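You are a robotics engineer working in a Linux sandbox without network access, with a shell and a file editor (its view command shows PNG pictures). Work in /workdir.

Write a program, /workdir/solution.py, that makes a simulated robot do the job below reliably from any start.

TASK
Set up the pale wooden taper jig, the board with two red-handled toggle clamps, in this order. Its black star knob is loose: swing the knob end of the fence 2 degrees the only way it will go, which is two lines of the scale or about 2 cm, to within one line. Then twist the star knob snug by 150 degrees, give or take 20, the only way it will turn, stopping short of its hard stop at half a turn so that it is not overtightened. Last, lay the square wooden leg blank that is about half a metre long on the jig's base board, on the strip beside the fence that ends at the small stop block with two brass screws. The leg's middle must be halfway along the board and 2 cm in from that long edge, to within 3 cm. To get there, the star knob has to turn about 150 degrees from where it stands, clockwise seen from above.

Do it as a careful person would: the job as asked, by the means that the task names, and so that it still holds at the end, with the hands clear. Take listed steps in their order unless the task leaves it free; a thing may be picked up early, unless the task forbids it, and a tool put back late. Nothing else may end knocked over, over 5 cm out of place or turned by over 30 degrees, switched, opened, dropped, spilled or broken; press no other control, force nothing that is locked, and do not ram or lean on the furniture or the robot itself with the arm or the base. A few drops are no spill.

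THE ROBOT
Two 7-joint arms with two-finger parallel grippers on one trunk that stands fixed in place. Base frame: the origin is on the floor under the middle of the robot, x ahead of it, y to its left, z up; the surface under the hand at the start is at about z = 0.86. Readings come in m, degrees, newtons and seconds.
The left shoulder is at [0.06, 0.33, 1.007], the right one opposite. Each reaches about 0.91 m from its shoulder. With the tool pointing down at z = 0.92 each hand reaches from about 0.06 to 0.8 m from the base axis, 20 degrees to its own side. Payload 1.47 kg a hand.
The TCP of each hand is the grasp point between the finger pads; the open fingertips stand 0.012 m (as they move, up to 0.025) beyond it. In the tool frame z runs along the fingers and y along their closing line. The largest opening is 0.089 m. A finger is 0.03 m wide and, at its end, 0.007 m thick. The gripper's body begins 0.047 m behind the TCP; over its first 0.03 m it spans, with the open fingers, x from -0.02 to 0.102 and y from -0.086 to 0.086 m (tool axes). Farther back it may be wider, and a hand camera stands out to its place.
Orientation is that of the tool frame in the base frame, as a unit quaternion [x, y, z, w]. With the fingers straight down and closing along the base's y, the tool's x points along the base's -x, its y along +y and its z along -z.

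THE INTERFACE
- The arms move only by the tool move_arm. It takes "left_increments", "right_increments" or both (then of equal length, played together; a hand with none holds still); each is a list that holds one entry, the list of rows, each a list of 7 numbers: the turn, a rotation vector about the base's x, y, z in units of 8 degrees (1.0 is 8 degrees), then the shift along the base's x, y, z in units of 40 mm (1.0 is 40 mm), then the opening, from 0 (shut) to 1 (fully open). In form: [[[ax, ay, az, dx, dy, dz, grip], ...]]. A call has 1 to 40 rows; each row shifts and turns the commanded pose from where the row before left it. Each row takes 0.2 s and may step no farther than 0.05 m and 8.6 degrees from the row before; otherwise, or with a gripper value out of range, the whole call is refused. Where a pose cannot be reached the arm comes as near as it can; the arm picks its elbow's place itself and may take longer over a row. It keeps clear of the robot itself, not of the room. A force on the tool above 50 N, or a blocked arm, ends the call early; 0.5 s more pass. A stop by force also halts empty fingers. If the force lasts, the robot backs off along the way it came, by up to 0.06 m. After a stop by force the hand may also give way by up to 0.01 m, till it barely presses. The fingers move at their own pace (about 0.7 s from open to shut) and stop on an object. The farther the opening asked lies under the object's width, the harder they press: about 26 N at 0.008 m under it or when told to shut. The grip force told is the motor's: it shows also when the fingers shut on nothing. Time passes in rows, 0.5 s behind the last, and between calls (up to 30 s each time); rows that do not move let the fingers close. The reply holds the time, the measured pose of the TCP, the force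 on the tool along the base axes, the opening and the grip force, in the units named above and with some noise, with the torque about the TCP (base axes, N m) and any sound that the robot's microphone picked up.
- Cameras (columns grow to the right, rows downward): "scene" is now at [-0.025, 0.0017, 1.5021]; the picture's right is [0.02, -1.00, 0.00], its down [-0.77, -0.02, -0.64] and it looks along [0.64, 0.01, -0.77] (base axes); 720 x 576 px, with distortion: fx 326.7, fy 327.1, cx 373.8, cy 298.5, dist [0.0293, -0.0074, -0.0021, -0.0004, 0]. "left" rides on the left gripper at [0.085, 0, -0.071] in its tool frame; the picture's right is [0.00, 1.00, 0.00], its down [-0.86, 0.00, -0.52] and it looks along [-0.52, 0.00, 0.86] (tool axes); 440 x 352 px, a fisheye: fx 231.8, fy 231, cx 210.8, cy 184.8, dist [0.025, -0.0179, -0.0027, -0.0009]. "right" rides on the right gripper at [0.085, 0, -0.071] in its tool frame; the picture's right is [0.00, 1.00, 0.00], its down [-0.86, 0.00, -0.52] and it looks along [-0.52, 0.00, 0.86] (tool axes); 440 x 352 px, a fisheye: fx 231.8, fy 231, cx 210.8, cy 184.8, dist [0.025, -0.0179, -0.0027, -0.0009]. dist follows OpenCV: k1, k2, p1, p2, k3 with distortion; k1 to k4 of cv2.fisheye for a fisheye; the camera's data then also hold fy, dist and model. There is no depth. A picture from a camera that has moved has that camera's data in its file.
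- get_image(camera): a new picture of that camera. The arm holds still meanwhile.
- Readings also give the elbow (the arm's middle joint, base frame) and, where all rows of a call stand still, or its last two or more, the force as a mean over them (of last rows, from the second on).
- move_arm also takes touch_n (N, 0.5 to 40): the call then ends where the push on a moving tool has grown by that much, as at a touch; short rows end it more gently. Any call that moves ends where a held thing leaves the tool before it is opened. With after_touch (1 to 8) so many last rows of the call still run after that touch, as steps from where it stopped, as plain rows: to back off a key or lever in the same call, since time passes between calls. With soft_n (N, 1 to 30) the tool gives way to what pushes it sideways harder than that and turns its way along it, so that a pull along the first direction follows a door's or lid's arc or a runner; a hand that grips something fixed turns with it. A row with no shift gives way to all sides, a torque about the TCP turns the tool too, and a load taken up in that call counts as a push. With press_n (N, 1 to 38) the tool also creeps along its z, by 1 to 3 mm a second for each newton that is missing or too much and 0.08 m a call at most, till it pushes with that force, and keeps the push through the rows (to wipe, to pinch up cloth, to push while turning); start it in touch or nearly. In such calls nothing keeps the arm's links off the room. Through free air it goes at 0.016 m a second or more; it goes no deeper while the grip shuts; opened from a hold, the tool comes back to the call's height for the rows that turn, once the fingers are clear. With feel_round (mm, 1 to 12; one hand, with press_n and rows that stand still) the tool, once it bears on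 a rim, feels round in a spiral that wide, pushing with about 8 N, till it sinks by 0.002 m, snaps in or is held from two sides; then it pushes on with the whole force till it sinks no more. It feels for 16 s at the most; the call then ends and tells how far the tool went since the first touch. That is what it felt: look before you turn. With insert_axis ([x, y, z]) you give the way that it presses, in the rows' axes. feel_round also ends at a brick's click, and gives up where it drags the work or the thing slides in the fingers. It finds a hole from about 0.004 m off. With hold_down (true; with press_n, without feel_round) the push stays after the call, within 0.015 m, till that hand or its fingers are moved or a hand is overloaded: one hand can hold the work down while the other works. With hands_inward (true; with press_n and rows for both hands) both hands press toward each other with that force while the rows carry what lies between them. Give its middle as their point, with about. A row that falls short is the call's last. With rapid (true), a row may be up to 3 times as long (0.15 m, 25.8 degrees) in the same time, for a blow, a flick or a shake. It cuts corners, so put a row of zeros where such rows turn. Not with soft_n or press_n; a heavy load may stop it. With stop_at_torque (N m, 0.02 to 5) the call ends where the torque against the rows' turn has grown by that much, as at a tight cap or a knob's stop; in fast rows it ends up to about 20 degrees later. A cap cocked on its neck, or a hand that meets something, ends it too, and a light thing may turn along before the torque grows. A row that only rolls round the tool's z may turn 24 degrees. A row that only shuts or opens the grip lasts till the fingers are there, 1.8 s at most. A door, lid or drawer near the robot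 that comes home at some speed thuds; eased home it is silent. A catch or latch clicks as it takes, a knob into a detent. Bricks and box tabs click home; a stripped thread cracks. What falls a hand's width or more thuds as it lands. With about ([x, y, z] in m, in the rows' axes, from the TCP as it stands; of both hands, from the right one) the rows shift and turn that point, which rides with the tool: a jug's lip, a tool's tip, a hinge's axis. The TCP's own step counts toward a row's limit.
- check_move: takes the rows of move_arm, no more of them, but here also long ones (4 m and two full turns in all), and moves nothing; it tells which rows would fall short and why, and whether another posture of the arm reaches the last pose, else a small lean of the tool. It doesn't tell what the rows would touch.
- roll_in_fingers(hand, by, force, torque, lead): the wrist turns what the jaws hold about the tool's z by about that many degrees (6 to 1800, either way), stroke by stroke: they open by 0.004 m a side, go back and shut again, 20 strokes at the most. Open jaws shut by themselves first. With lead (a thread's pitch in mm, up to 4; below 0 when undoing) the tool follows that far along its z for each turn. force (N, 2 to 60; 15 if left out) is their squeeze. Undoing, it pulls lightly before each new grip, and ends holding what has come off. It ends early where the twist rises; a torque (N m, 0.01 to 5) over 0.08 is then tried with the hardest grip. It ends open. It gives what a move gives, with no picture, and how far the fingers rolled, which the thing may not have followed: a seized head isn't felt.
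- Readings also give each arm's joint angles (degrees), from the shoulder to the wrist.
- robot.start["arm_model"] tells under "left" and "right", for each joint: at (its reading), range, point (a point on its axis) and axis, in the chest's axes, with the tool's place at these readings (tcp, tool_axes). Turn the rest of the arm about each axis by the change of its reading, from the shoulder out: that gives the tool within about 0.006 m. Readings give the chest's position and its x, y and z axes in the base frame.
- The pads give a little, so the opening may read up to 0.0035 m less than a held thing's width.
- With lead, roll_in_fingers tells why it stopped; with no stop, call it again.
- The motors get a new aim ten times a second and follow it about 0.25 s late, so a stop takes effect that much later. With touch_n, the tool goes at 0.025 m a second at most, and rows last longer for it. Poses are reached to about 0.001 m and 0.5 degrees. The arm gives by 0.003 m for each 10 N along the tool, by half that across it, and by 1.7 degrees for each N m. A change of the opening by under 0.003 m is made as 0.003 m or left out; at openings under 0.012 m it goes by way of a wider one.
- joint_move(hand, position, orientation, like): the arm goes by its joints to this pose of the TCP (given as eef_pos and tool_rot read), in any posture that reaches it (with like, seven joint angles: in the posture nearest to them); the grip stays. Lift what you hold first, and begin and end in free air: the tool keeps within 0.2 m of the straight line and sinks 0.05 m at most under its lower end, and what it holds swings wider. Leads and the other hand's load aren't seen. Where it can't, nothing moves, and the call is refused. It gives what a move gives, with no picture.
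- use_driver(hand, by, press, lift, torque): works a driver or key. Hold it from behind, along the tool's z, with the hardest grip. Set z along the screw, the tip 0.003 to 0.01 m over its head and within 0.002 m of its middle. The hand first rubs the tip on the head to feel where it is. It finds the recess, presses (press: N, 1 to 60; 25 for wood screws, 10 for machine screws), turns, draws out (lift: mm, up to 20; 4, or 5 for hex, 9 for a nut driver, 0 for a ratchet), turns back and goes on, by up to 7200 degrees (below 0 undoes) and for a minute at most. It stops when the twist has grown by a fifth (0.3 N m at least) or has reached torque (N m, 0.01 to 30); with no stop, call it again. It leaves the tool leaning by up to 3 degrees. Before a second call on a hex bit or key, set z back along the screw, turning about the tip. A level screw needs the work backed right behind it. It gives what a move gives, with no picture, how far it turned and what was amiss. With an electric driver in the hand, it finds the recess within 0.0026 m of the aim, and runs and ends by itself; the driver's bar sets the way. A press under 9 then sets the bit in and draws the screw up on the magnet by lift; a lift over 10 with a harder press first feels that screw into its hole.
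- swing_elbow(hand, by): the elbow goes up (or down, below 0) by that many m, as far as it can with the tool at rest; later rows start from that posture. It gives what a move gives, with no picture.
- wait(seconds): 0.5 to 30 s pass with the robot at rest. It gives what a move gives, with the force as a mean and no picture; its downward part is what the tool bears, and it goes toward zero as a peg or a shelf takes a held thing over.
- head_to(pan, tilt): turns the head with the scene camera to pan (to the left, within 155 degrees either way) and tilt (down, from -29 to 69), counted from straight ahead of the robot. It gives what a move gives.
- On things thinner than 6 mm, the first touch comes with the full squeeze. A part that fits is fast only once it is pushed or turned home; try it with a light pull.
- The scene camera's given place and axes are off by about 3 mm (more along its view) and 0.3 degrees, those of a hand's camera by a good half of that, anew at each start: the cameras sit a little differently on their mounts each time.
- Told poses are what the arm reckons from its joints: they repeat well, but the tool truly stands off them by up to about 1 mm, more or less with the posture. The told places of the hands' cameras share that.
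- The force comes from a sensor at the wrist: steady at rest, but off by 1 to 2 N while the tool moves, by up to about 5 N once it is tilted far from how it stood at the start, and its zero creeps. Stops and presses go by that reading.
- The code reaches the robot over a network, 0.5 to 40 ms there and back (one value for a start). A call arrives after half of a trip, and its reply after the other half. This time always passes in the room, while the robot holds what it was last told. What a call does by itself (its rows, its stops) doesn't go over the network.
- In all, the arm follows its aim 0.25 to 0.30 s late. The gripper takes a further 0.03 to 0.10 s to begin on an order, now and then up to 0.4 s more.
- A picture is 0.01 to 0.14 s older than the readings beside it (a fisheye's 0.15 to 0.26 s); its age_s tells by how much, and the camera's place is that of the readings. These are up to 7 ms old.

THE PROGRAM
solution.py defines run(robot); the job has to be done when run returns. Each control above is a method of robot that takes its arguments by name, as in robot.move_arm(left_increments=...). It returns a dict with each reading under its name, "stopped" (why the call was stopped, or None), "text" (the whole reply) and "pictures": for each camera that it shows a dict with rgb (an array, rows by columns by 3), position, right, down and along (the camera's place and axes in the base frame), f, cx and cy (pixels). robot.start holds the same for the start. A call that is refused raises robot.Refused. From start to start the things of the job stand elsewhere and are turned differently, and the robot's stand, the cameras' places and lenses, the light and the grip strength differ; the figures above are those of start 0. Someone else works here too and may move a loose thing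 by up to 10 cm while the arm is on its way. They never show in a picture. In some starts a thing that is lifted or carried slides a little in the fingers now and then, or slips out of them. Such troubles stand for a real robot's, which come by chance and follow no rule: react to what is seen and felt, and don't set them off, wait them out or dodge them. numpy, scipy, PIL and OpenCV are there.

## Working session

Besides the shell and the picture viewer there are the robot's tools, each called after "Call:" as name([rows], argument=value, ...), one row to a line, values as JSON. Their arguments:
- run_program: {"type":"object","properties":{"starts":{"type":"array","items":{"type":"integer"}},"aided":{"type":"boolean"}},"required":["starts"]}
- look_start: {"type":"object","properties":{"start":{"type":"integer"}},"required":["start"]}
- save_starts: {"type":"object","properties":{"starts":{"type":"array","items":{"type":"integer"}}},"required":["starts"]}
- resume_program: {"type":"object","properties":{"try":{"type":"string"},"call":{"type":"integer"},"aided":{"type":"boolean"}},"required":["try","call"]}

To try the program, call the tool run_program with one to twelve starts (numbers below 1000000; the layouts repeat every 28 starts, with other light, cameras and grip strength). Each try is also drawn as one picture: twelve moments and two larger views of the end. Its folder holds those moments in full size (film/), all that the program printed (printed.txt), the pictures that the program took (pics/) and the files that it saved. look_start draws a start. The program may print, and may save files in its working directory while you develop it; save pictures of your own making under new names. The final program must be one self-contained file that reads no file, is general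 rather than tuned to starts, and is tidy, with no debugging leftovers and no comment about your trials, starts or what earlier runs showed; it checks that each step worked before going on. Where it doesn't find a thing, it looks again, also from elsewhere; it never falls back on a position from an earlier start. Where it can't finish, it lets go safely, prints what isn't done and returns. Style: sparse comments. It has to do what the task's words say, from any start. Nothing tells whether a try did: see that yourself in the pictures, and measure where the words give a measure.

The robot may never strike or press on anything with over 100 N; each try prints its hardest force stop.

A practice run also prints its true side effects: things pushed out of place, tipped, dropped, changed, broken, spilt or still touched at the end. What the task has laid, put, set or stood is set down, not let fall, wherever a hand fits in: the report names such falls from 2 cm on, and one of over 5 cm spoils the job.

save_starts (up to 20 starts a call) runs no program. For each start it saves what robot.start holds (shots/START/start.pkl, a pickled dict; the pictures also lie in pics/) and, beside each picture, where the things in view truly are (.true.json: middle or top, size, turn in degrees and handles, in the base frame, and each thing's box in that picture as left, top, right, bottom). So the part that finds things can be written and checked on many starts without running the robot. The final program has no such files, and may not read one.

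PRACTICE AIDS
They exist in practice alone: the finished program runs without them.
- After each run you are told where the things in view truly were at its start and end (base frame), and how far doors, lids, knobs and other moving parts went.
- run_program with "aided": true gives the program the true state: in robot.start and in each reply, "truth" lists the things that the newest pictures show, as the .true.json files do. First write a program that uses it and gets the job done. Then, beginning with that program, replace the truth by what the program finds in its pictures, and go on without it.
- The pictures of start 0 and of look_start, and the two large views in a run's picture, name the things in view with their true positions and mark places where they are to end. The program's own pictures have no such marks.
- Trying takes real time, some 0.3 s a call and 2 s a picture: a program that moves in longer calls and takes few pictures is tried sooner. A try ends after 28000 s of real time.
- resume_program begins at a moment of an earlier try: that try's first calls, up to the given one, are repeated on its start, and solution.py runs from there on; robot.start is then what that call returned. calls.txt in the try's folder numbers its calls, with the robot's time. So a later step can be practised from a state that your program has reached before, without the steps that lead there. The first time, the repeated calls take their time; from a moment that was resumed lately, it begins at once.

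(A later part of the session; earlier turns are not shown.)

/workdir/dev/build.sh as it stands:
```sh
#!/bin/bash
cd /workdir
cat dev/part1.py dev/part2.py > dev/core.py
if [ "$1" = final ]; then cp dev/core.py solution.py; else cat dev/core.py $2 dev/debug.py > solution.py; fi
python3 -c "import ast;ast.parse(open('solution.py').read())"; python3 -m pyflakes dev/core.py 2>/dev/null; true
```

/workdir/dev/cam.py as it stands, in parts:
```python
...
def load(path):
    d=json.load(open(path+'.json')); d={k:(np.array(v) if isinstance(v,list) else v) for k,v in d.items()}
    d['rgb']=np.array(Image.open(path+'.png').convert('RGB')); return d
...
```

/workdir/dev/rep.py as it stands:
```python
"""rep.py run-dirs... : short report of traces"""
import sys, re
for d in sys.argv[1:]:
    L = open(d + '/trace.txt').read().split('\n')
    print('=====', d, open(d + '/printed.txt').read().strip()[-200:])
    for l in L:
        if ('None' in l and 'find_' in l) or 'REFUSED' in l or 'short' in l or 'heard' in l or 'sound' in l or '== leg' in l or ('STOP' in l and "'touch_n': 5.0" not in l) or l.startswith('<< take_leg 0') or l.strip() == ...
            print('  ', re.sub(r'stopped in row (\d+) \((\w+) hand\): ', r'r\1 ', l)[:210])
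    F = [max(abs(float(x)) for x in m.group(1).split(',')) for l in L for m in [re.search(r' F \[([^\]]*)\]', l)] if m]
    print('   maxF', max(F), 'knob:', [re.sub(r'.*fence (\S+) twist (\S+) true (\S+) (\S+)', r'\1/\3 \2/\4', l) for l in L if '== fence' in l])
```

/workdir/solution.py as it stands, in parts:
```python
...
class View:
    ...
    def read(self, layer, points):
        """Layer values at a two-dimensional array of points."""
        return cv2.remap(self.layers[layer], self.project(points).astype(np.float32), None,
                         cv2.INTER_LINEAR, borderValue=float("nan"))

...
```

Call:
run_program(starts=[2027,1005,1007,1002,3017,3018,3019,3020], aided=true)

```text
start 2027: the program ran to its end; ended at 164 s after 108 calls; force stops 0; side effects: none; picture: runs/019_start2027/film.png
truly, at the start (base frame, m): jig fence middle [0.774, 0.046, 0.897], turned to 0.0 degrees (shut 0.0, open 5.0); star knob middle [0.756, -0.198, 0.934], turned to 0.0 degrees (shut 180.0, open 0.0); footboard leg middle [0.544, 0.201, 0.882], turned -90.0 degrees; taper jig middle [0.797, 0.047, 0.884], turned -94.0 degrees; left toggle arm middle [0.761, 0.18, 0.965], turned to 87.2 degrees (shut -1.0, open 92.0)
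truly, at the end (base frame, m): jig fence middle [0.764, 0.047, 0.897], turned to 2.2 degrees (shut 0.0, open 5.0); star knob middle [0.736, -0.196, 0.934], turned to 149.4 degrees (shut 180.0, open 0.0); footboard leg middle [0.699, 0.056, 0.9], turned -96.0 degrees; taper jig middle [0.796, 0.047, 0.884], turned -94.0 degrees
truly, parts that move: jig fence turns from 0 (shut) to 5 (open) degrees: 0 at the start, 0 to 2.3 on the way, 2.2 at the end; star knob turns from 180 (shut) to 0 (open) degrees: 0 at the start, 0 to 149.4 on the way, 149.4 at the end; left toggle arm turns from -1 (shut) to 92 (open) degrees: 87.2 at the start, 87.2 to 87.2 on the way, 87.2 at the end; inner rail clamp crank turns from 1800 (shut) to -2925 (open) degrees: -900 at the start, -900 to -900 on the way, -900 at the end; right toggle arm turns from -1 (shut) to 92 (open) degrees: 87.2 at the start, 87.2 to 87.2 on the way, 87.2 at the end; right toggle clamp turns from -3 (shut) to 62 (open) degrees: 62 at the start, 62 to 62 on the way, 62 at the end; inner rail clamp jaw slides from 16 (shut) to -26 (open) mm: -8 at the start, -8 to -8 on the way, -8 at the end; chuck turns from 0 (shut) to 360 (open) degrees: -0 at the start, -0 to -0 on the way, -0 at the end
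Done: fence swung 2.2 degrees, knob twisted 150 degrees, leg -5 mm off halfway and 17 mm in from the edge.

start 1005: the program ran to its end; ended at 188 s after 119 calls; force stops 0; side effects: none; picture: runs/019_start1005/film.png
truly, at the start (base frame, m): jig fence middle [0.76, 0.127, 0.897], turned to 0.0 degrees (shut 0.0, open 5.0); star knob middle [0.76, -0.118, 0.934], turned to -0.0 degrees (shut 180.0, open 0.0); footboard leg middle [0.605, 0.313, 0.882], turned -90.0 degrees; taper jig middle [0.783, 0.13, 0.884], turned -90.0 degrees; left toggle arm middle [0.738, 0.26, 0.965], turned to 87.2 degrees (shut -1.0, open 92.0)
truly, at the end (base frame, m): jig fence middle [0.752, 0.127, 0.897], turned to 1.9 degrees (shut 0.0, open 5.0); star knob middle [0.744, -0.117, 0.934], turned to 150.1 degrees (shut 180.0, open 0.0); footboard leg middle [0.688, 0.137, 0.9], turned -92.0 degrees; taper jig middle [0.783, 0.13, 0.884], turned -90.0 degrees
truly, parts that move: jig fence turns from 0 (shut) to 5 (open) degrees: 0 at the start, 0 to 2.3 on the way, 1.9 at the end; star knob turns from 180 (shut) to 0 (open) degrees: -0 at the start, -0 to 150.2 on the way, 150.1 at the end; left toggle arm turns from -1 (shut) to 92 (open) degrees: 87.2 at the start, 87.2 to 87.2 on the way, 87.2 at the end; inner rail clamp crank turns from 1800 (shut) to -2925 (open) degrees: -900 at the start, -900 to -900 on the way, -900 at the end; right toggle arm turns from -1 (shut) to 92 (open) degrees: 87.2 at the start, 87.2 to 87.2 on the way, 87.2 at the end; right toggle clamp turns from -3 (shut) to 62 (open) degrees: 62 at the start, 62 to 62 on the way, 62 at the end; inner rail clamp jaw slides from 16 (shut) to -26 (open) mm: -8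 at the start, -8 to -8 on the way, -8 at the end; chuck turns from 0 (shut) to 360 (open) degrees: -0 at the start, -0 to -0 on the way, -0 at the end
Done: fence swung 1.8 degrees, knob twisted 150 degrees, leg -5 mm off halfway and 22 mm in from the edge.

start 1007: the program ran to its end; ended at 173 s after 109 calls; force stops 0; side effects: none; picture: runs/019_start1007/film.png
truly, at the start (base frame, m): jig fence middle [0.649, 0.128, 0.897], turned to 0.0 degrees (shut 0.0, open 5.0); star knob middle [0.732, -0.102, 0.934], turned to 0.0 degrees (shut 180.0, open 0.0); footboard leg middle [0.395, 0.247, 0.882], turned -90.0 degrees; taper jig middle [0.67, 0.139, 0.884], turned -70.0 degrees; left toggle arm middle [0.583, 0.246, 0.965], turned to 87.2 degrees (shut -1.0, open 92.0); left toggle clamp middle [0.652, 0.27, 0.953], turned to 62.0 degrees (shut -3.0, open 62.0); right toggle arm middle [0.668, 0.01, 0.965], turned to 87.2 degrees (shut -1.0, open 92.0); inner rail clamp crank middle [0.673, -0.302, 0.937], turned to -900.0 degrees (shut 1800.0, open -2925.0); cotton rag middle [0.472, -0.422, 0.861], its own corners [[0.328, -0.295, 0.861], [0.343, -0.554, 0.862], [0.606, -0.543, 0.861], [0.591, -0.284, 0.862]], 100% lying open
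truly, at the end (base frame, m): jig fence middle [0.64, 0.125, 0.897], turned to 2.2 degrees (shut 0.0, open 5.0); star knob middle [0.714, -0.108, 0.934], turned to 149.7 degrees (shut 180.0, open 0.0); footboard leg middle [0.578, 0.109, 0.9], turned -72.0 degrees; taper jig middle [0.67, 0.139, 0.884], turned -70.0 degrees
truly, parts that move: jig fence turns from 0 (shut) to 5 (open) degrees: 0 at the start, 0 to 2.2 on the way, 2.2 at the end; star knob turns from 180 (shut) to 0 (open) degrees: 0 at the start, 0 to 149.7 on the way, 149.7 at the end; left toggle arm turns from -1 (shut) to 92 (open) degrees: 87.2 at the start, 87.2 to 87.2 on the way, 87.2 at the end; left toggle clamp turns from -3 (shut) to 62 (open) degrees: 62 at the start, 62 to 62 on the way, 62 at the end; right toggle arm turns from -1 (shut) to 92 (open) degrees: 87.2 at the start, 87.2 to 87.2 on the way, 87.2 at the end; inner rail clamp crank turns from 1800 (shut) to -2925 (open) degrees: -900 at the start, -900 to -900 on the way, -900 at the end; inner rail clamp jaw slides from 16 (shut) to -26 (open) mm: -8 at the start, -8 to -8 on the way, -8 at the end; right toggle clamp turns from -3 (shut) to 62 (open) degrees: 62 at the start, 62 to 62 on the way, 62 at the end
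Done: fence swung 2.0 degrees, knob twisted 150 degrees, leg -5 mm off halfway and 22 mm in from the edge.

start 1002: the program ran to its end; ended at 197 s after 127 calls; force stops 0; side effects: none; picture: runs/019_start1002/film.png
truly, at the start (base frame, m): jig fence middle [0.719, 0.037, 0.897], turned to 0.0 degrees (shut 0.0, open 5.0); star knob middle [0.702, -0.207, 0.934], turned to 0.0 degrees (shut 180.0, open 0.0); footboard leg middle [0.5, 0.166, 0.882], turned -90.0 degrees; taper jig middle [0.742, 0.038, 0.884], turned -94.0 degrees; left toggle arm middle [0.706, 0.171, 0.965], turned to 87.2 degrees (shut -1.0, open 92.0); cotton rag middle [0.472, -0.472, 0.861], its own corners [[0.328, -0.345, 0.861], [0.343, -0.604, 0.862], [0.606, -0.593, 0.861], [0.591, -0.334, 0.862]], 100% lying open; right toggle arm middle [0.689, -0.078, 0.965], turned to 87.2 degrees (shut -1.0, open 92.0); inner rail clamp crank middle [0.673, -0.352, 0.937], turned to -900.0 degrees (shut 1800.0, open -2925.0)
truly, at the end (base frame, m): jig fence middle [0.709, 0.038, 0.897], turned to 2.2 degrees (shut 0.0, open 5.0); star knob middle [0.684, -0.206, 0.934], turned to 149.7 degrees (shut 180.0, open 0.0); footboard leg middle [0.646, 0.049, 0.9], turned -96.0 degrees; taper jig middle [0.742, 0.038, 0.884], turned -94.0 degrees
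truly, parts that move: jig fence turns from 0 (shut) to 5 (open) degrees: 0 at the start, 0 to 2.2 on the way, 2.2 at the end; star knob turns from 180 (shut) to 0 (open) degrees: 0 at the start, 0 to 149.7 on the way, 149.7 at the end; left toggle arm turns from -1 (shut) to 92 (open) degrees: 87.2 at the start, 87.2 to 87.2 on the way, 87.2 at the end; right toggle arm turns from -1 (shut) to 92 (open) degrees: 87.2 at the start, 87.2 to 87.2 on the way, 87.2 at the end; inner rail clamp crank turns from 1800 (shut) to -2925 (open) degrees: -900 at the start, -900 to -900 on the way, -900 at the end; right toggle clamp turns from -3 (shut) to 62 (open) degrees: 62 at the start, 62 to 62 on the way, 62 at the end; inner rail clamp jaw slides from 16 (shut) to -26 (open) mm: -8 at the start, -8 to -8 on the way, -8 at the end; outer rail clamp crank turns from 1800 (shut) to -2925 (open) degrees: -900 at the start, -900 to -900 on the way, -900 at the end
Done: fence swung 2.1 degrees, knob twisted 149 degrees, leg -6 mm off halfway and 22 mm in from the edge.

start 3017: the program ran to its end; ended at 169 s after 107 calls; force stops 0; side effects: none; picture: runs/019_start3017/film.png
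truly, at the start (base frame, m): jig fence middle [0.761, 0.05, 0.897], turned to 0.0 degrees (shut 0.0, open 5.0); star knob middle [0.736, -0.193, 0.934], turned to 0.0 degrees (shut 180.0, open 0.0); footboard leg middle [0.434, 0.14, 0.882], turned -90.0 degrees; taper jig middle [0.784, 0.051, 0.884], turned -96.0 degrees; left toggle arm middle [0.752, 0.185, 0.965], turned to 87.2 degrees (shut -1.0, open 92.0); cotton rag middle [0.522, -0.472, 0.861], its own corners [[0.378, -0.345, 0.861], [0.393, -0.605, 0.862], [0.656, -0.593, 0.861], [0.641, -0.334, 0.862]], 100% lying open
truly, at the end (base frame, m): jig fence middle [0.752, 0.051, 0.897], turned to 2.1 degrees (shut 0.0, open 5.0); star knob middle [0.719, -0.191, 0.934], turned to 149.8 degrees (shut 180.0, open 0.0); footboard leg middle [0.688, 0.067, 0.9], turned -98.0 degrees; taper jig middle [0.784, 0.051, 0.884], turned -96.0 degrees
truly, parts that move: jig fence turns from 0 (shut) to 5 (open) degrees: 0 at the start, 0 to 2.5 on the way, 2.1 at the end; star knob turns from 180 (shut) to 0 (open) degrees: 0 at the start, 0 to 149.8 on the way, 149.8 at the end; left toggle arm turns from -1 (shut) to 92 (open) degrees: 87.2 at the start, 87.2 to 87.2 on the way, 87.2 at the end; inner rail clamp crank turns from 1800 (shut) to -2925 (open) degrees: -900 at the start, -900 to -900 on the way, -900 at the end; right toggle arm turns from -1 (shut) to 92 (open) degrees: 87.2 at the start, 87.2 to 87.2 on the way, 87.2 at the end; right toggle clamp turns from -3 (shut) to 62 (open) degrees: 62 at the start, 62 to 62 on the way, 62 at the end; inner rail clamp jaw slides from 16 (shut) to -26 (open) mm: -8 at the start, -8 to -8 on the way, -8 at the end; outer rail clamp crank turns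 from 1800 (shut) to -2925 (open) degrees: -900 at the start, -900 to -900 on the way, -900 at the end
Done: fence swung 1.9 degrees, knob twisted 150 degrees, leg -7 mm off halfway and 23 mm in from the edge.

start 3018: the program ran to its end; ended at 218 s after 143 calls; force stops 0; side effects: none; picture: runs/019_start3018/film.png
truly, at the start (base frame, m): jig fence middle [0.719, 0.037, 0.897], turned to 0.0 degrees (shut 0.0, open 5.0); star knob middle [0.702, -0.207, 0.934], turned to 0.0 degrees (shut 180.0, open 0.0); footboard leg middle [0.5, 0.166, 0.882], turned -90.0 degrees; taper jig middle [0.742, 0.038, 0.884], turned -94.0 degrees; right toggle arm middle [0.689, -0.078, 0.965], turned to 87.2 degrees (shut -1.0, open 92.0); inner rail clamp crank middle [0.673, -0.352, 0.937], turned to -900.0 degrees (shut 1800.0, open -2925.0); wood chip middle [0.71, 0.505, 0.861], turned 50.0 degrees; glue brush middle [0.715, 0.646, 0.866], turned -98.0 degrees; cotton rag middle [0.472, -0.472, 0.861], its own corners [[0.328, -0.345, 0.861], [0.343, -0.604, 0.862], [0.606, -0.593, 0.861], [0.591, -0.334, 0.862]], 100% lying open
truly, at the end (base frame, m): jig fence middle [0.709, 0.038, 0.897], turned to 2.1 degrees (shut 0.0, open 5.0); star knob middle [0.683, -0.205, 0.934], turned to 150.1 degrees (shut 180.0, open 0.0); footboard leg middle [0.645, 0.049, 0.9], turned -96.0 degrees; taper jig middle [0.742, 0.038, 0.884], turned -94.0 degrees
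truly, parts that move: jig fence turns from 0 (shut) to 5 (open) degrees: 0 at the start, 0 to 2.6 on the way, 2.1 at the end; star knob turns from 180 (shut) to 0 (open) degrees: 0 at the start, 0 to 150.1 on the way, 150.1 at the end; right toggle arm turns from -1 (shut) to 92 (open) degrees: 87.2 at the start, 87.2 to 87.2 on the way, 87.2 at the end; inner rail clamp crank turns from 1800 (shut) to -2925 (open) degrees: -900 at the start, -900 to -900 on the way, -900 at the end; right toggle clamp turns from -3 (shut) to 62 (open) degrees: 62 at the start, 62 to 62 on the way, 62 at the end; inner rail clamp jaw slides from 16 (shut) to -26 (open) mm: -8 at the start, -8 to -8 on the way, -8 at the end; trigger slides from 0 (shut) to 8 (open) mm: -0 at the start, -0 to -0 on the way, -0 at the end; outer rail clamp crank turns from 1800 (shut) to -2925 (open) degrees: -900 at the start, -900 to -900 on the way, -900 at the end
Done: fence swung 2.2 degrees, knob twisted 150 degrees, leg -4 mm off halfway and 18 mm in from the edge.

start 3019: the program ran to its end; ended at 165 s after 105 calls; force stops 0; side effects: none; picture: runs/019_start3019/film.png
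truly, at the start (base frame, m): jig fence middle [0.723, 0.095, 0.897], turned to 0.0 degrees (shut 0.0, open 5.0); star knob middle [0.738, -0.149, 0.934], turned to 0.0 degrees (shut 180.0, open 0.0); footboard leg middle [0.498, 0.186, 0.882], turned -90.0 degrees; taper jig middle [0.746, 0.099, 0.884], turned -87.0 degrees; right toggle arm middle [0.708, -0.023, 0.965], turned to 87.2 degrees (shut -1.0, open 92.0); left toggle arm middle [0.693, 0.226, 0.965], turned to 87.2 degrees (shut -1.0, open 92.0); inner rail clamp crank middle [0.673, -0.352, 0.937], turned to -900.0 degrees (shut 1800.0, open -2925.0)
truly, at the end (base frame, m): jig fence middle [0.715, 0.094, 0.897], turned to 2.0 degrees (shut 0.0, open 5.0); star knob middle [0.722, -0.15, 0.934], turned to 150.2 degrees (shut 180.0, open 0.0); footboard leg middle [0.649, 0.099, 0.9], turned -88.0 degrees; taper jig middle [0.747, 0.099, 0.884], turned -87.0 degrees
truly, parts that move: jig fence turns from 0 (shut) to 5 (open) degrees: 0 at the start, 0 to 2 on the way, 2 at the end; star knob turns from 180 (shut) to 0 (open) degrees: 0 at the start, 0 to 150.2 on the way, 150.2 at the end; right toggle arm turns from -1 (shut) to 92 (open) degrees: 87.2 at the start, 87.2 to 87.2 on the way, 87.2 at the end; left toggle arm turns from -1 (shut) to 92 (open) degrees: 87.2 at the start, 87.2 to 87.2 on the way, 87.2 at the end; inner rail clamp crank turns from 1800 (shut) to -2925 (open) degrees: -900 at the start, -900 to -900 on the way, -900 at the end; inner rail clamp jaw slides from 16 (shut) to -26 (open) mm: -8 at the start, -8 to -8 on the way, -8 at the end; right toggle clamp turns from -3 (shut) to 62 (open) degrees: 62 at the start, 62 to 62 on the way, 62 at the end; chuck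 turns from 0 (shut) to 360 (open) degrees: -0 at the start, -0 to -0 on the way, -0 at the end
Done: fence swung 1.9 degrees, knob twisted 150 degrees, leg -4 mm off halfway and 21 mm in from the edge.

start 3020: the program ran to its end; ended at 169 s after 106 calls; force stops 0; side effects: none; picture: runs/019_start3020/film.png
truly, at the start (base frame, m): jig fence middle [0.56, 0.077, 0.897], turned to 0.0 degrees (shut 0.0, open 5.0); star knob middle [0.56, -0.168, 0.934], turned to -0.0 degrees (shut 180.0, open 0.0); footboard leg middle [0.363, 0.189, 0.882], turned -90.0 degrees; taper jig middle [0.583, 0.08, 0.884], turned -90.0 degrees; right toggle arm middle [0.538, -0.04, 0.965], turned to 87.2 degrees (shut -1.0, open 92.0); left toggle arm middle [0.538, 0.21, 0.965], turned to 87.2 degrees (shut -1.0, open 92.0); inner rail clamp crank middle [0.523, -0.352, 0.937], turned to -900.0 degrees (shut 1800.0, open -2925.0); right toggle clamp middle [0.611, -0.04, 0.953], turned to 62.0 degrees (shut -3.0, open 62.0); left toggle clamp middle [0.611, 0.21, 0.953], turned to 62.0 degrees (shut -3.0, open 62.0); inner rail clamp jaw middle [0.625, -0.35, 0.923], slid to -0.008 (shut 0.016, open -0.026); cotton rag middle [0.322, -0.471, 0.861], its own corners [[0.178, -0.345, 0.861], [0.193, -0.604, 0.862], [0.456, -0.593, 0.861], [0.441, -0.334, 0.862]], 100% lying open; near heel screw middle [0.486, 0.37, 0.903], slid to 0.0 (shut -0.025, open 0.014); far heel screw middle [0.522, 0.37, 0.903], slid to 0.0 (shut -0.025, open 0.014)
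truly, at the end (base frame, m): jig fence middle [0.55, 0.078, 0.897], turned to 2.1 degrees (shut 0.0, open 5.0); star knob middle [0.541, -0.167, 0.934], turned to 149.3 degrees (shut 180.0, open 0.0); footboard leg middle [0.488, 0.081, 0.9], turned -93.0 degrees; taper jig middle [0.583, 0.08, 0.884], turned -90.0 degrees; outer rail clamp crank middle [0.523, -0.566, 0.943], turned to -900.0 degrees (shut 1800.0, open -2925.0)
truly, parts that move: jig fence turns from 0 (shut) to 5 (open) degrees: 0 at the start, 0 to 2.5 on the way, 2.1 at the end; star knob turns from 180 (shut) to 0 (open) degrees: -0 at the start, -0 to 149.5 on the way, 149.3 at the end; right toggle arm turns from -1 (shut) to 92 (open) degrees: 87.2 at the start, 87.2 to 87.2 on the way, 87.2 at the end; left toggle arm turns from -1 (shut) to 92 (open) degrees: 87.2 at the start, 87.2 to 87.2 on the way, 87.2 at the end; inner rail clamp crank turns from 1800 (shut) to -2925 (open) degrees: -900 at the start, -900 to -900 on the way, -900 at the end; right toggle clamp turns from -3 (shut) to 62 (open) degrees: 62 at the start, 62 to 62 on the way, 62 at the end; left toggle clamp turns from -3 (shut) to 62 (open) degrees: 62 at the start, 62 to 62 on the way, 62 at the end; inner rail clamp jaw slides from 16 (shut) to -26 (open) mm: -8 at the start, -8 to -8 on the way, -8 at the end
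Done: fence swung 2.2 degrees, knob twisted 150 degrees, leg -6 mm off halfway and 18 mm in from the edge.
```

```bash
cd /workdir && python3 dev/rep.py runs/019* | grep -v maxF | cut -c1-170; for d in runs/019*; do echo $d $(sed -n '/>> set_down/,/<< set_down/p' $d/trace.txt | grep move_arm | sed -E 's/^([0-9]+) .* t [0-9.]+ \[[^,]*, [^,]*, ([0-9.]+)\] F \[[^,]*, [^,]*, ([-0-9.]+)\].*/\1:\2:\3/'); done
```

```text
===== runs/019_start1002 Done: fence swung 2.1 degrees, knob twisted 149 degrees, leg -6 mm off halfway and 22 mm in from the edge.
      == leg local [-110.4, -135.4] z 0.8624 yaw 4.0 grip ['right', 180, 15]
      == load False [0.9, 1.2, 34.6] 0.0331
   << line_up 0.0
      == load False [0.9, 1.2, 34.6] 0.0331
      == leg local [-17.9, -56.4] z 0.8632 yaw -2.3 grip ['right', 180, 15]
      == leg local [-6.9, 12.9] z 0.882 yaw -2.3 grip ['right', 180, 15]
      == leg local [-5.6, 21.5] z 0.8823 yaw -2.6 grip ['right', 180, 15]
===== runs/019_start1005 Done: fence swung 1.8 degrees, knob twisted 150 degrees, leg -5 mm off halfway and 22 mm in from the edge.
      == leg local [-184.6, -59.6] z 0.8563 yaw -0.2 grip ['left', 0, 15]
      == leg local [-7.7, 9.9] z 0.8743 yaw -1.8 grip ['left', 0, 15]
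      == leg local [2.5, 20.4] z 0.8743 yaw -1.9 grip ['left', 0, 15]
      == leg local [-4.6, 21.6] z 0.8742 yaw -2.1 grip ['left', 0, 15]
===== runs/019_start1007 Done: fence swung 2.0 degrees, knob twisted 150 degrees, leg -5 mm off halfway and 22 mm in from the edge.
      == leg local [-193.2, -106.3] z 0.8611 yaw -19.7 grip ['left', 0, 15]
      == leg local [-3.1, 14.7] z 0.8812 yaw -1.8 grip ['left', 0, 15]
      == leg local [-4.9, 22.3] z 0.8807 yaw -2.1 grip ['left', 0, 15]
===== runs/019_start2027 Done: fence swung 2.2 degrees, knob twisted 150 degrees, leg -5 mm off halfway and 17 mm in from the edge.
      == leg local [-131.9, -148.8] z 0.8642 yaw 4.1 grip ['left', 0, 20]
      == leg local [-7.3, 8.7] z 0.8836 yaw -2.5 grip ['left', 0, 25]
      == leg local [-5.4, 16.9] z 0.8839 yaw -2.0 grip ['left', 0, 25]
===== runs/019_start3017 Done: fence swung 1.9 degrees, knob twisted 150 degrees, leg -7 mm off halfway and 23 mm in from the edge.
      == leg local [-53.2, -239.4] z 0.857 yaw 5.6 grip ['left', 0, 15]
      == leg local [-4.2, 12.1] z 0.8783 yaw -2.0 grip ['left', 0, 15]
      == leg local [-7.4, 22.6] z 0.878 yaw -2.3 grip ['left', 0, 15]
===== runs/019_start3018 Done: fence swung 2.2 degrees, knob twisted 150 degrees, leg -4 mm off halfway and 18 mm in from the edge.
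      == leg local [-108.9, -136.0] z 0.8633 yaw 3.9 grip ['right', 180, 15]
      == load False [1.7, -0.0, 34.6] 0.0331
   << line_up 0.0
      == load False [1.7, -0.0, 34.6] 0.0331
      == leg local [-108.1, -137.3] z 0.8625 yaw 4.1 grip ['right', 180, 15]
      == load False [1.6, 0.0, 34.6] 0.0331
   << line_up 0.0
      == leg local [-107.9, -139.2] z 0.8626 yaw 4.3 grip ['right', 180, 15]
      == leg local [-10.3, 9.5] z 0.8831 yaw -2.6 grip ['right', 180, 15]
      == leg local [-4.1, 17.6] z 0.8816 yaw -2.4 grip ['right', 180, 15]
===== runs/019_start3019 Done: fence swung 1.9 degrees, knob twisted 150 degrees, leg -4 mm off halfway and 21 mm in from the edge.
      == leg local [-99.6, -125.7] z 0.8578 yaw -3.3 grip ['left', 0, 15]
      == leg local [-2.2, 13.8] z 0.879 yaw -1.7 grip ['left', 0, 15]
      == leg local [-4.4, 20.9] z 0.8788 yaw -1.7 grip ['left', 0, 15]
===== runs/019_start3020 Done: fence swung 2.2 degrees, knob twisted 150 degrees, leg -6 mm off halfway and 18 mm in from the edge.
      == leg local [-105.3, -105.0] z 0.8648 yaw 0.0 grip ['right', 180, 15]
      == leg local [-11.9, 6.3] z 0.885 yaw -2.7 grip ['right', 180, 15]
      == leg local [-5.6, 18.0] z 0.8844 yaw -2.6 grip ['right', 180, 15]
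runs/019_start1002 84:0.9251:-4.2 87:0.9252:-0.3 88:0.9799:-0.3 89:1.0399:-0.2 106:0.9125:-4.3 107:0.913:0.5 108:0.9674:-0.4 109:1.0409:0.1
runs/019_start1005 85:0.913:-4.3 86:0.9129:0.0 87:0.9684:-0.4 88:1.0398:0.3
runs/019_start1007 86:0.9182:-5.0 89:0.9189:-0.6 90:0.973:-0.3 91:1.0403:-0.1
runs/019_start2027 85:0.918:-3.3 88:0.9188:-0.5 89:0.9726:-0.3 90:1.04:-0.3
runs/019_start3017 86:0.9127:-3.7 87:0.9129:0.3 88:0.9675:0.0 89:1.0402:0.1
runs/019_start3018 82:0.923:-4.5 85:0.9232:-0.1 86:0.9781:0.0 87:1.0401:0.0 100:0.9182:-4.1 103:0.9188:0.1 104:0.9731:0.0 105:1.0399:0.0 122:0.9115:-3.8 123:0.9119:0.8 124:0.9667:-0.1 125:1.0401:-0.1
runs/019_start3019 84:0.9114:-4.6 85:0.9118:-0.1 86:0.9671:-0.4 87:1.0404:-0.3
runs/019_start3020 85:0.9133:-5.0 86:0.9135:-0.4 87:0.9689:-0.3 88:1.0403:-0.5
```

```bash
cd /workdir && for s in 1007 2027; do sed -n '/>> line_up/,/<< set_down/p' runs/019_start$s/trace.txt | grep -v ' pic \|find_jig\|>> sight' | cut -c1-150; done; cat > dev/moved.py <<'E'
import sys, pickle, glob, numpy as np
for d in sorted(glob.glob('runs/01[2-9]*')):
    try: L = pickle.load(open(d + '/pics.pkl', 'rb'))
    except Exception: continue
    first = {}; out = []
    for n, c, p, r, t in L:
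        for k, v in t.items():
            if 'centre' not in v: continue
            if k == 'footboard leg' and min(r['left_width'], r['right_width']) < 0.05: first[k] = None
            if k not in first: first[k] = np.array(v['centre'])
            elif first[k] is not None and np.linalg.norm(first[k] - v['centre']) > 0.026: out.append((k, n)); first[k] = None
    if out: print(d, out)
E
python3 dev/moved.py
```

```text
>> line_up
    find_legs [0.393, 0.2475, -89.9482, 0.8925, 0.0006] ERR [-1.0, 0.5] yaw 0.1 z 1.0 n 1 sup 1.00 [1 1 0 1]
   == load True [-1.4, 1.7, 34.6] 0.0331
81 move_arm l t 129.9 [0.3818, 0.2442, 0.9266] F [0.0, -0.4, -5.5] w 0.0448 [44, -32, -36, 150, -4, 54, -76] {'touch_n': 6.0}  
82 move_arm l t 133.5 [0.5057, 0.0831, 0.9265] F [-0.3, 0.2, -5.4] w 0.0448 [55, 4, -30, 123, 18, 45, -59]   
    find_legs [0.5053, 0.0815, -72.3444, 0.8926, -0.0004] ERR [-0.7, 0.5] yaw -0.3 z 1.1 n 1 sup 1.00 [1 1 1 1]
   == load True [-1.6, 1.7, 34.6] 0.0331
<< line_up 1.0
85 move_arm l t 137.4 [0.5703, 0.1068, 0.9258] F [-0.1, 0.1, -5.6] w 0.0448 [51, 15, -34, 110, 27, 51, -69] {'touch_n': 4.0}  
<< bring_in 
>> set_down
86 move_arm l t 138.8 [0.5706, 0.1073, 0.9182] F [-0.3, 0.0, -5.0] w 0.0448 [51, 16, -34, 111, 27, 50, -69] {'touch_n': 5.0} STOP stopped in row 4 (le
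    find_legs [0.57, 0.1061, -71.7061, 0.8799, -0.0011] ERR [-1.0, 1.1] yaw 0.3 z 1.4 n 1 sup 1.00 [1 1 1 1]
   == load True [-1.0, 1.0, 38.3] 0.0294
89 move_arm l t 140.5 [0.5691, 0.1057, 0.9189] F [-2.9, -0.5, -0.6] w 0.0486 [51, 16, -33, 111, 27, 50, -69]   
90 move_arm l t 142.3 [0.5695, 0.1072, 0.973] F [-0.1, 0.1, -0.3] w 0.0496 [51, 12, -34, 107, 22, 57, -65]   
91 move_arm l t 143.7 [0.5697, 0.1071, 1.0403] F [0.0, 0.1, -0.1] w 0.0496 [50, 9, -34, 98, 19, 66, -61]   
<< set_down 
>> line_up
    find_legs [0.544, 0.195, -90.1954, 0.8954, 0.0073] ERR [1.0, -6.0] yaw -0.2 z 3.9 n 1 sup 1.00 [1 1 1 1]
   == load True [-6.2, 0.8, 35.3] 0.0319
81 move_arm l t 125.6 [0.6305, 0.065, 0.9272] F [0.5, 0.2, -5.9] w 0.0448 [30, 30, -15, 85, 30, 64, -92]   
    find_legs [0.6294, 0.0572, -96.0417, 0.8927, -0.0031] ERR [-0.6, -6.8] yaw -0.0 z 5.2 n 1 sup 1.00 [1 1 0 1]
   == load True [-6.7, 0.3, 35.2] 0.0319
<< line_up 1.0
84 move_arm l t 129.3 [0.6925, 0.06, 0.9271] F [0.5, 0.0, -5.9] w 0.0448 [24, 45, -13, 61, 30, 74, -90] {'touch_n': 4.0}  
<< bring_in 
>> set_down
85 move_arm l t 130.8 [0.693, 0.0597, 0.918] F [0.6, 0.0, -3.3] w 0.0448 [24, 46, -13, 62, 30, 72, -91] {'touch_n': 5.0} STOP stopped in row 5 (left h
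    find_legs [0.692, 0.052, -96.6092, 0.8837, -0.0022] ERR [-1.0, -6.0] yaw 0.4 z 5.2 n 1 sup 0.99 [1 1 0 1]
   == load True [-7.9, 0.1, 35.2] 0.0319
88 move_arm l t 132.2 [0.6912, 0.0593, 0.9188] F [-2.8, 1.0, -0.5] w 0.0491 [24, 46, -13, 62, 30, 73, -90]   
89 move_arm l t 134.0 [0.6914, 0.0601, 0.9726] F [0.3, -0.1, -0.3] w 0.0497 [23, 45, -12, 54, 29, 80, -87]   
90 move_arm l t 135.3 [0.6768, 0.0669, 1.04] F [0.2, -0.1, -0.3] w 0.0497 [22, 42, -12, 48, 28, 88, -84]   
<< set_down 
runs/012_start178 [('wood chip', 95)]
runs/012_start207 [('wood chip', 90)]
runs/012_start236 [('wood chip', 78)]
runs/012_start29 [('wood chip', 74)]
runs/013_start324 [('wood chip', 94)]
runs/013_start383 [('wood chip', 93)]
runs/013_start60 [('wood chip', 74)]
runs/014_start560 [('wood chip', 129)]
runs/014_start589 [('wood chip', 93)]
runs/014_start618 [('wood chip', 112)]
runs/014_start647 [('wood chip', 117)]
runs/014_start705 [('wood chip', 112)]
runs/015_start1001 [('wood chip', 107)]
runs/015_start1002 [('wood chip', 112)]
runs/015_start1004 [('wood chip', 81)]
runs/015_start1007 [('wood chip', 88)]
runs/015_start1009 [('wood chip', 75)]
runs/015_start60 [('wood chip', 74)]
runs/018_start2027 [('wood chip', 114)]
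runs/019_start1002 [('wood chip', 95)]
runs/019_start1007 [('wood chip', 83)]
runs/019_start2027 [('wood chip', 105)]
runs/019_start3018 [('wood chip', 131)]
runs/019_start3020 [('wood chip', 74)]
```

```bash
cd /workdir && dev/build.sh final && wc -l solution.py && python -c "import ast;ast.parse(open('solution.py').read())" && diff dev/final_v1.py solution.py
```

```text
962 solution.py
816c816
<         self.leg[3] = min(self.leg[3], self.ground(self.leg) + 0.002)
---
>         self.leg[3] = min(self.leg[3], self.ground(self.leg))
826c826
<         self.leg[3] = min(self.leg[3], expected[3] + 0.002)
---
>         self.leg[3] = min(self.leg[3], expected[3])
872,877c872,879
<         load, arm = self.load, self.load.arm
<         outward = at_height(-heading(self.jig[2] + 90), 0.0)
<         for _ in range(3):
<             leg = load.leg_pose()
<             ground = self.ground(leg)
<             if not arm.holds(LEG_SIDE) or leg[3] < ground + 0.004:
---
>         arm, outward = self.load.arm, at_height(-heading(self.jig[2] + 90), 0.0)
> 
>         def height():
>             leg = self.load.leg_pose()
>             return leg[3] - self.ground(leg)
> 
>         for attempt in range(3):
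>             if not arm.holds(LEG_SIDE) or height() < 0.004:
879,881c881,883
<             arm.feel(arm.pos + (ground - 0.008 - leg[3]) * UP, arm.rot, force=5.0)
<             if arm.holds(LEG_SIDE) and load.leg_pose()[3] >= ground + 0.004:
<                 if not self.sight_load() or self.leg[3] < ground + 0.005:
---
>             if attempt:
>                 # An early touch is a sunken leg, a low end, or the far finger on the fence.
>                 if not self.sight_load() or height() < 0.005:
883,885c885,888
<                 load = self.load
<                 arm.line(*load.hand_pose(self.leg * [1, 1, 1, 1, 0] + [*(0.0015 * outward[:2]), 0, 0, 0]), pace=0.005)
<         self.leg, self.load = load.leg_pose(), None
---
>                 pos, rot = self.load.hand_pose(np.append(self.leg[:4], 0.0))
>                 arm.line(pos + 0.0015 * outward, rot, pace=0.005)
>             arm.feel(arm.pos - (height() + 0.012) * UP, arm.rot, force=5.0)
>         self.leg, self.load = self.load.leg_pose(), None
```

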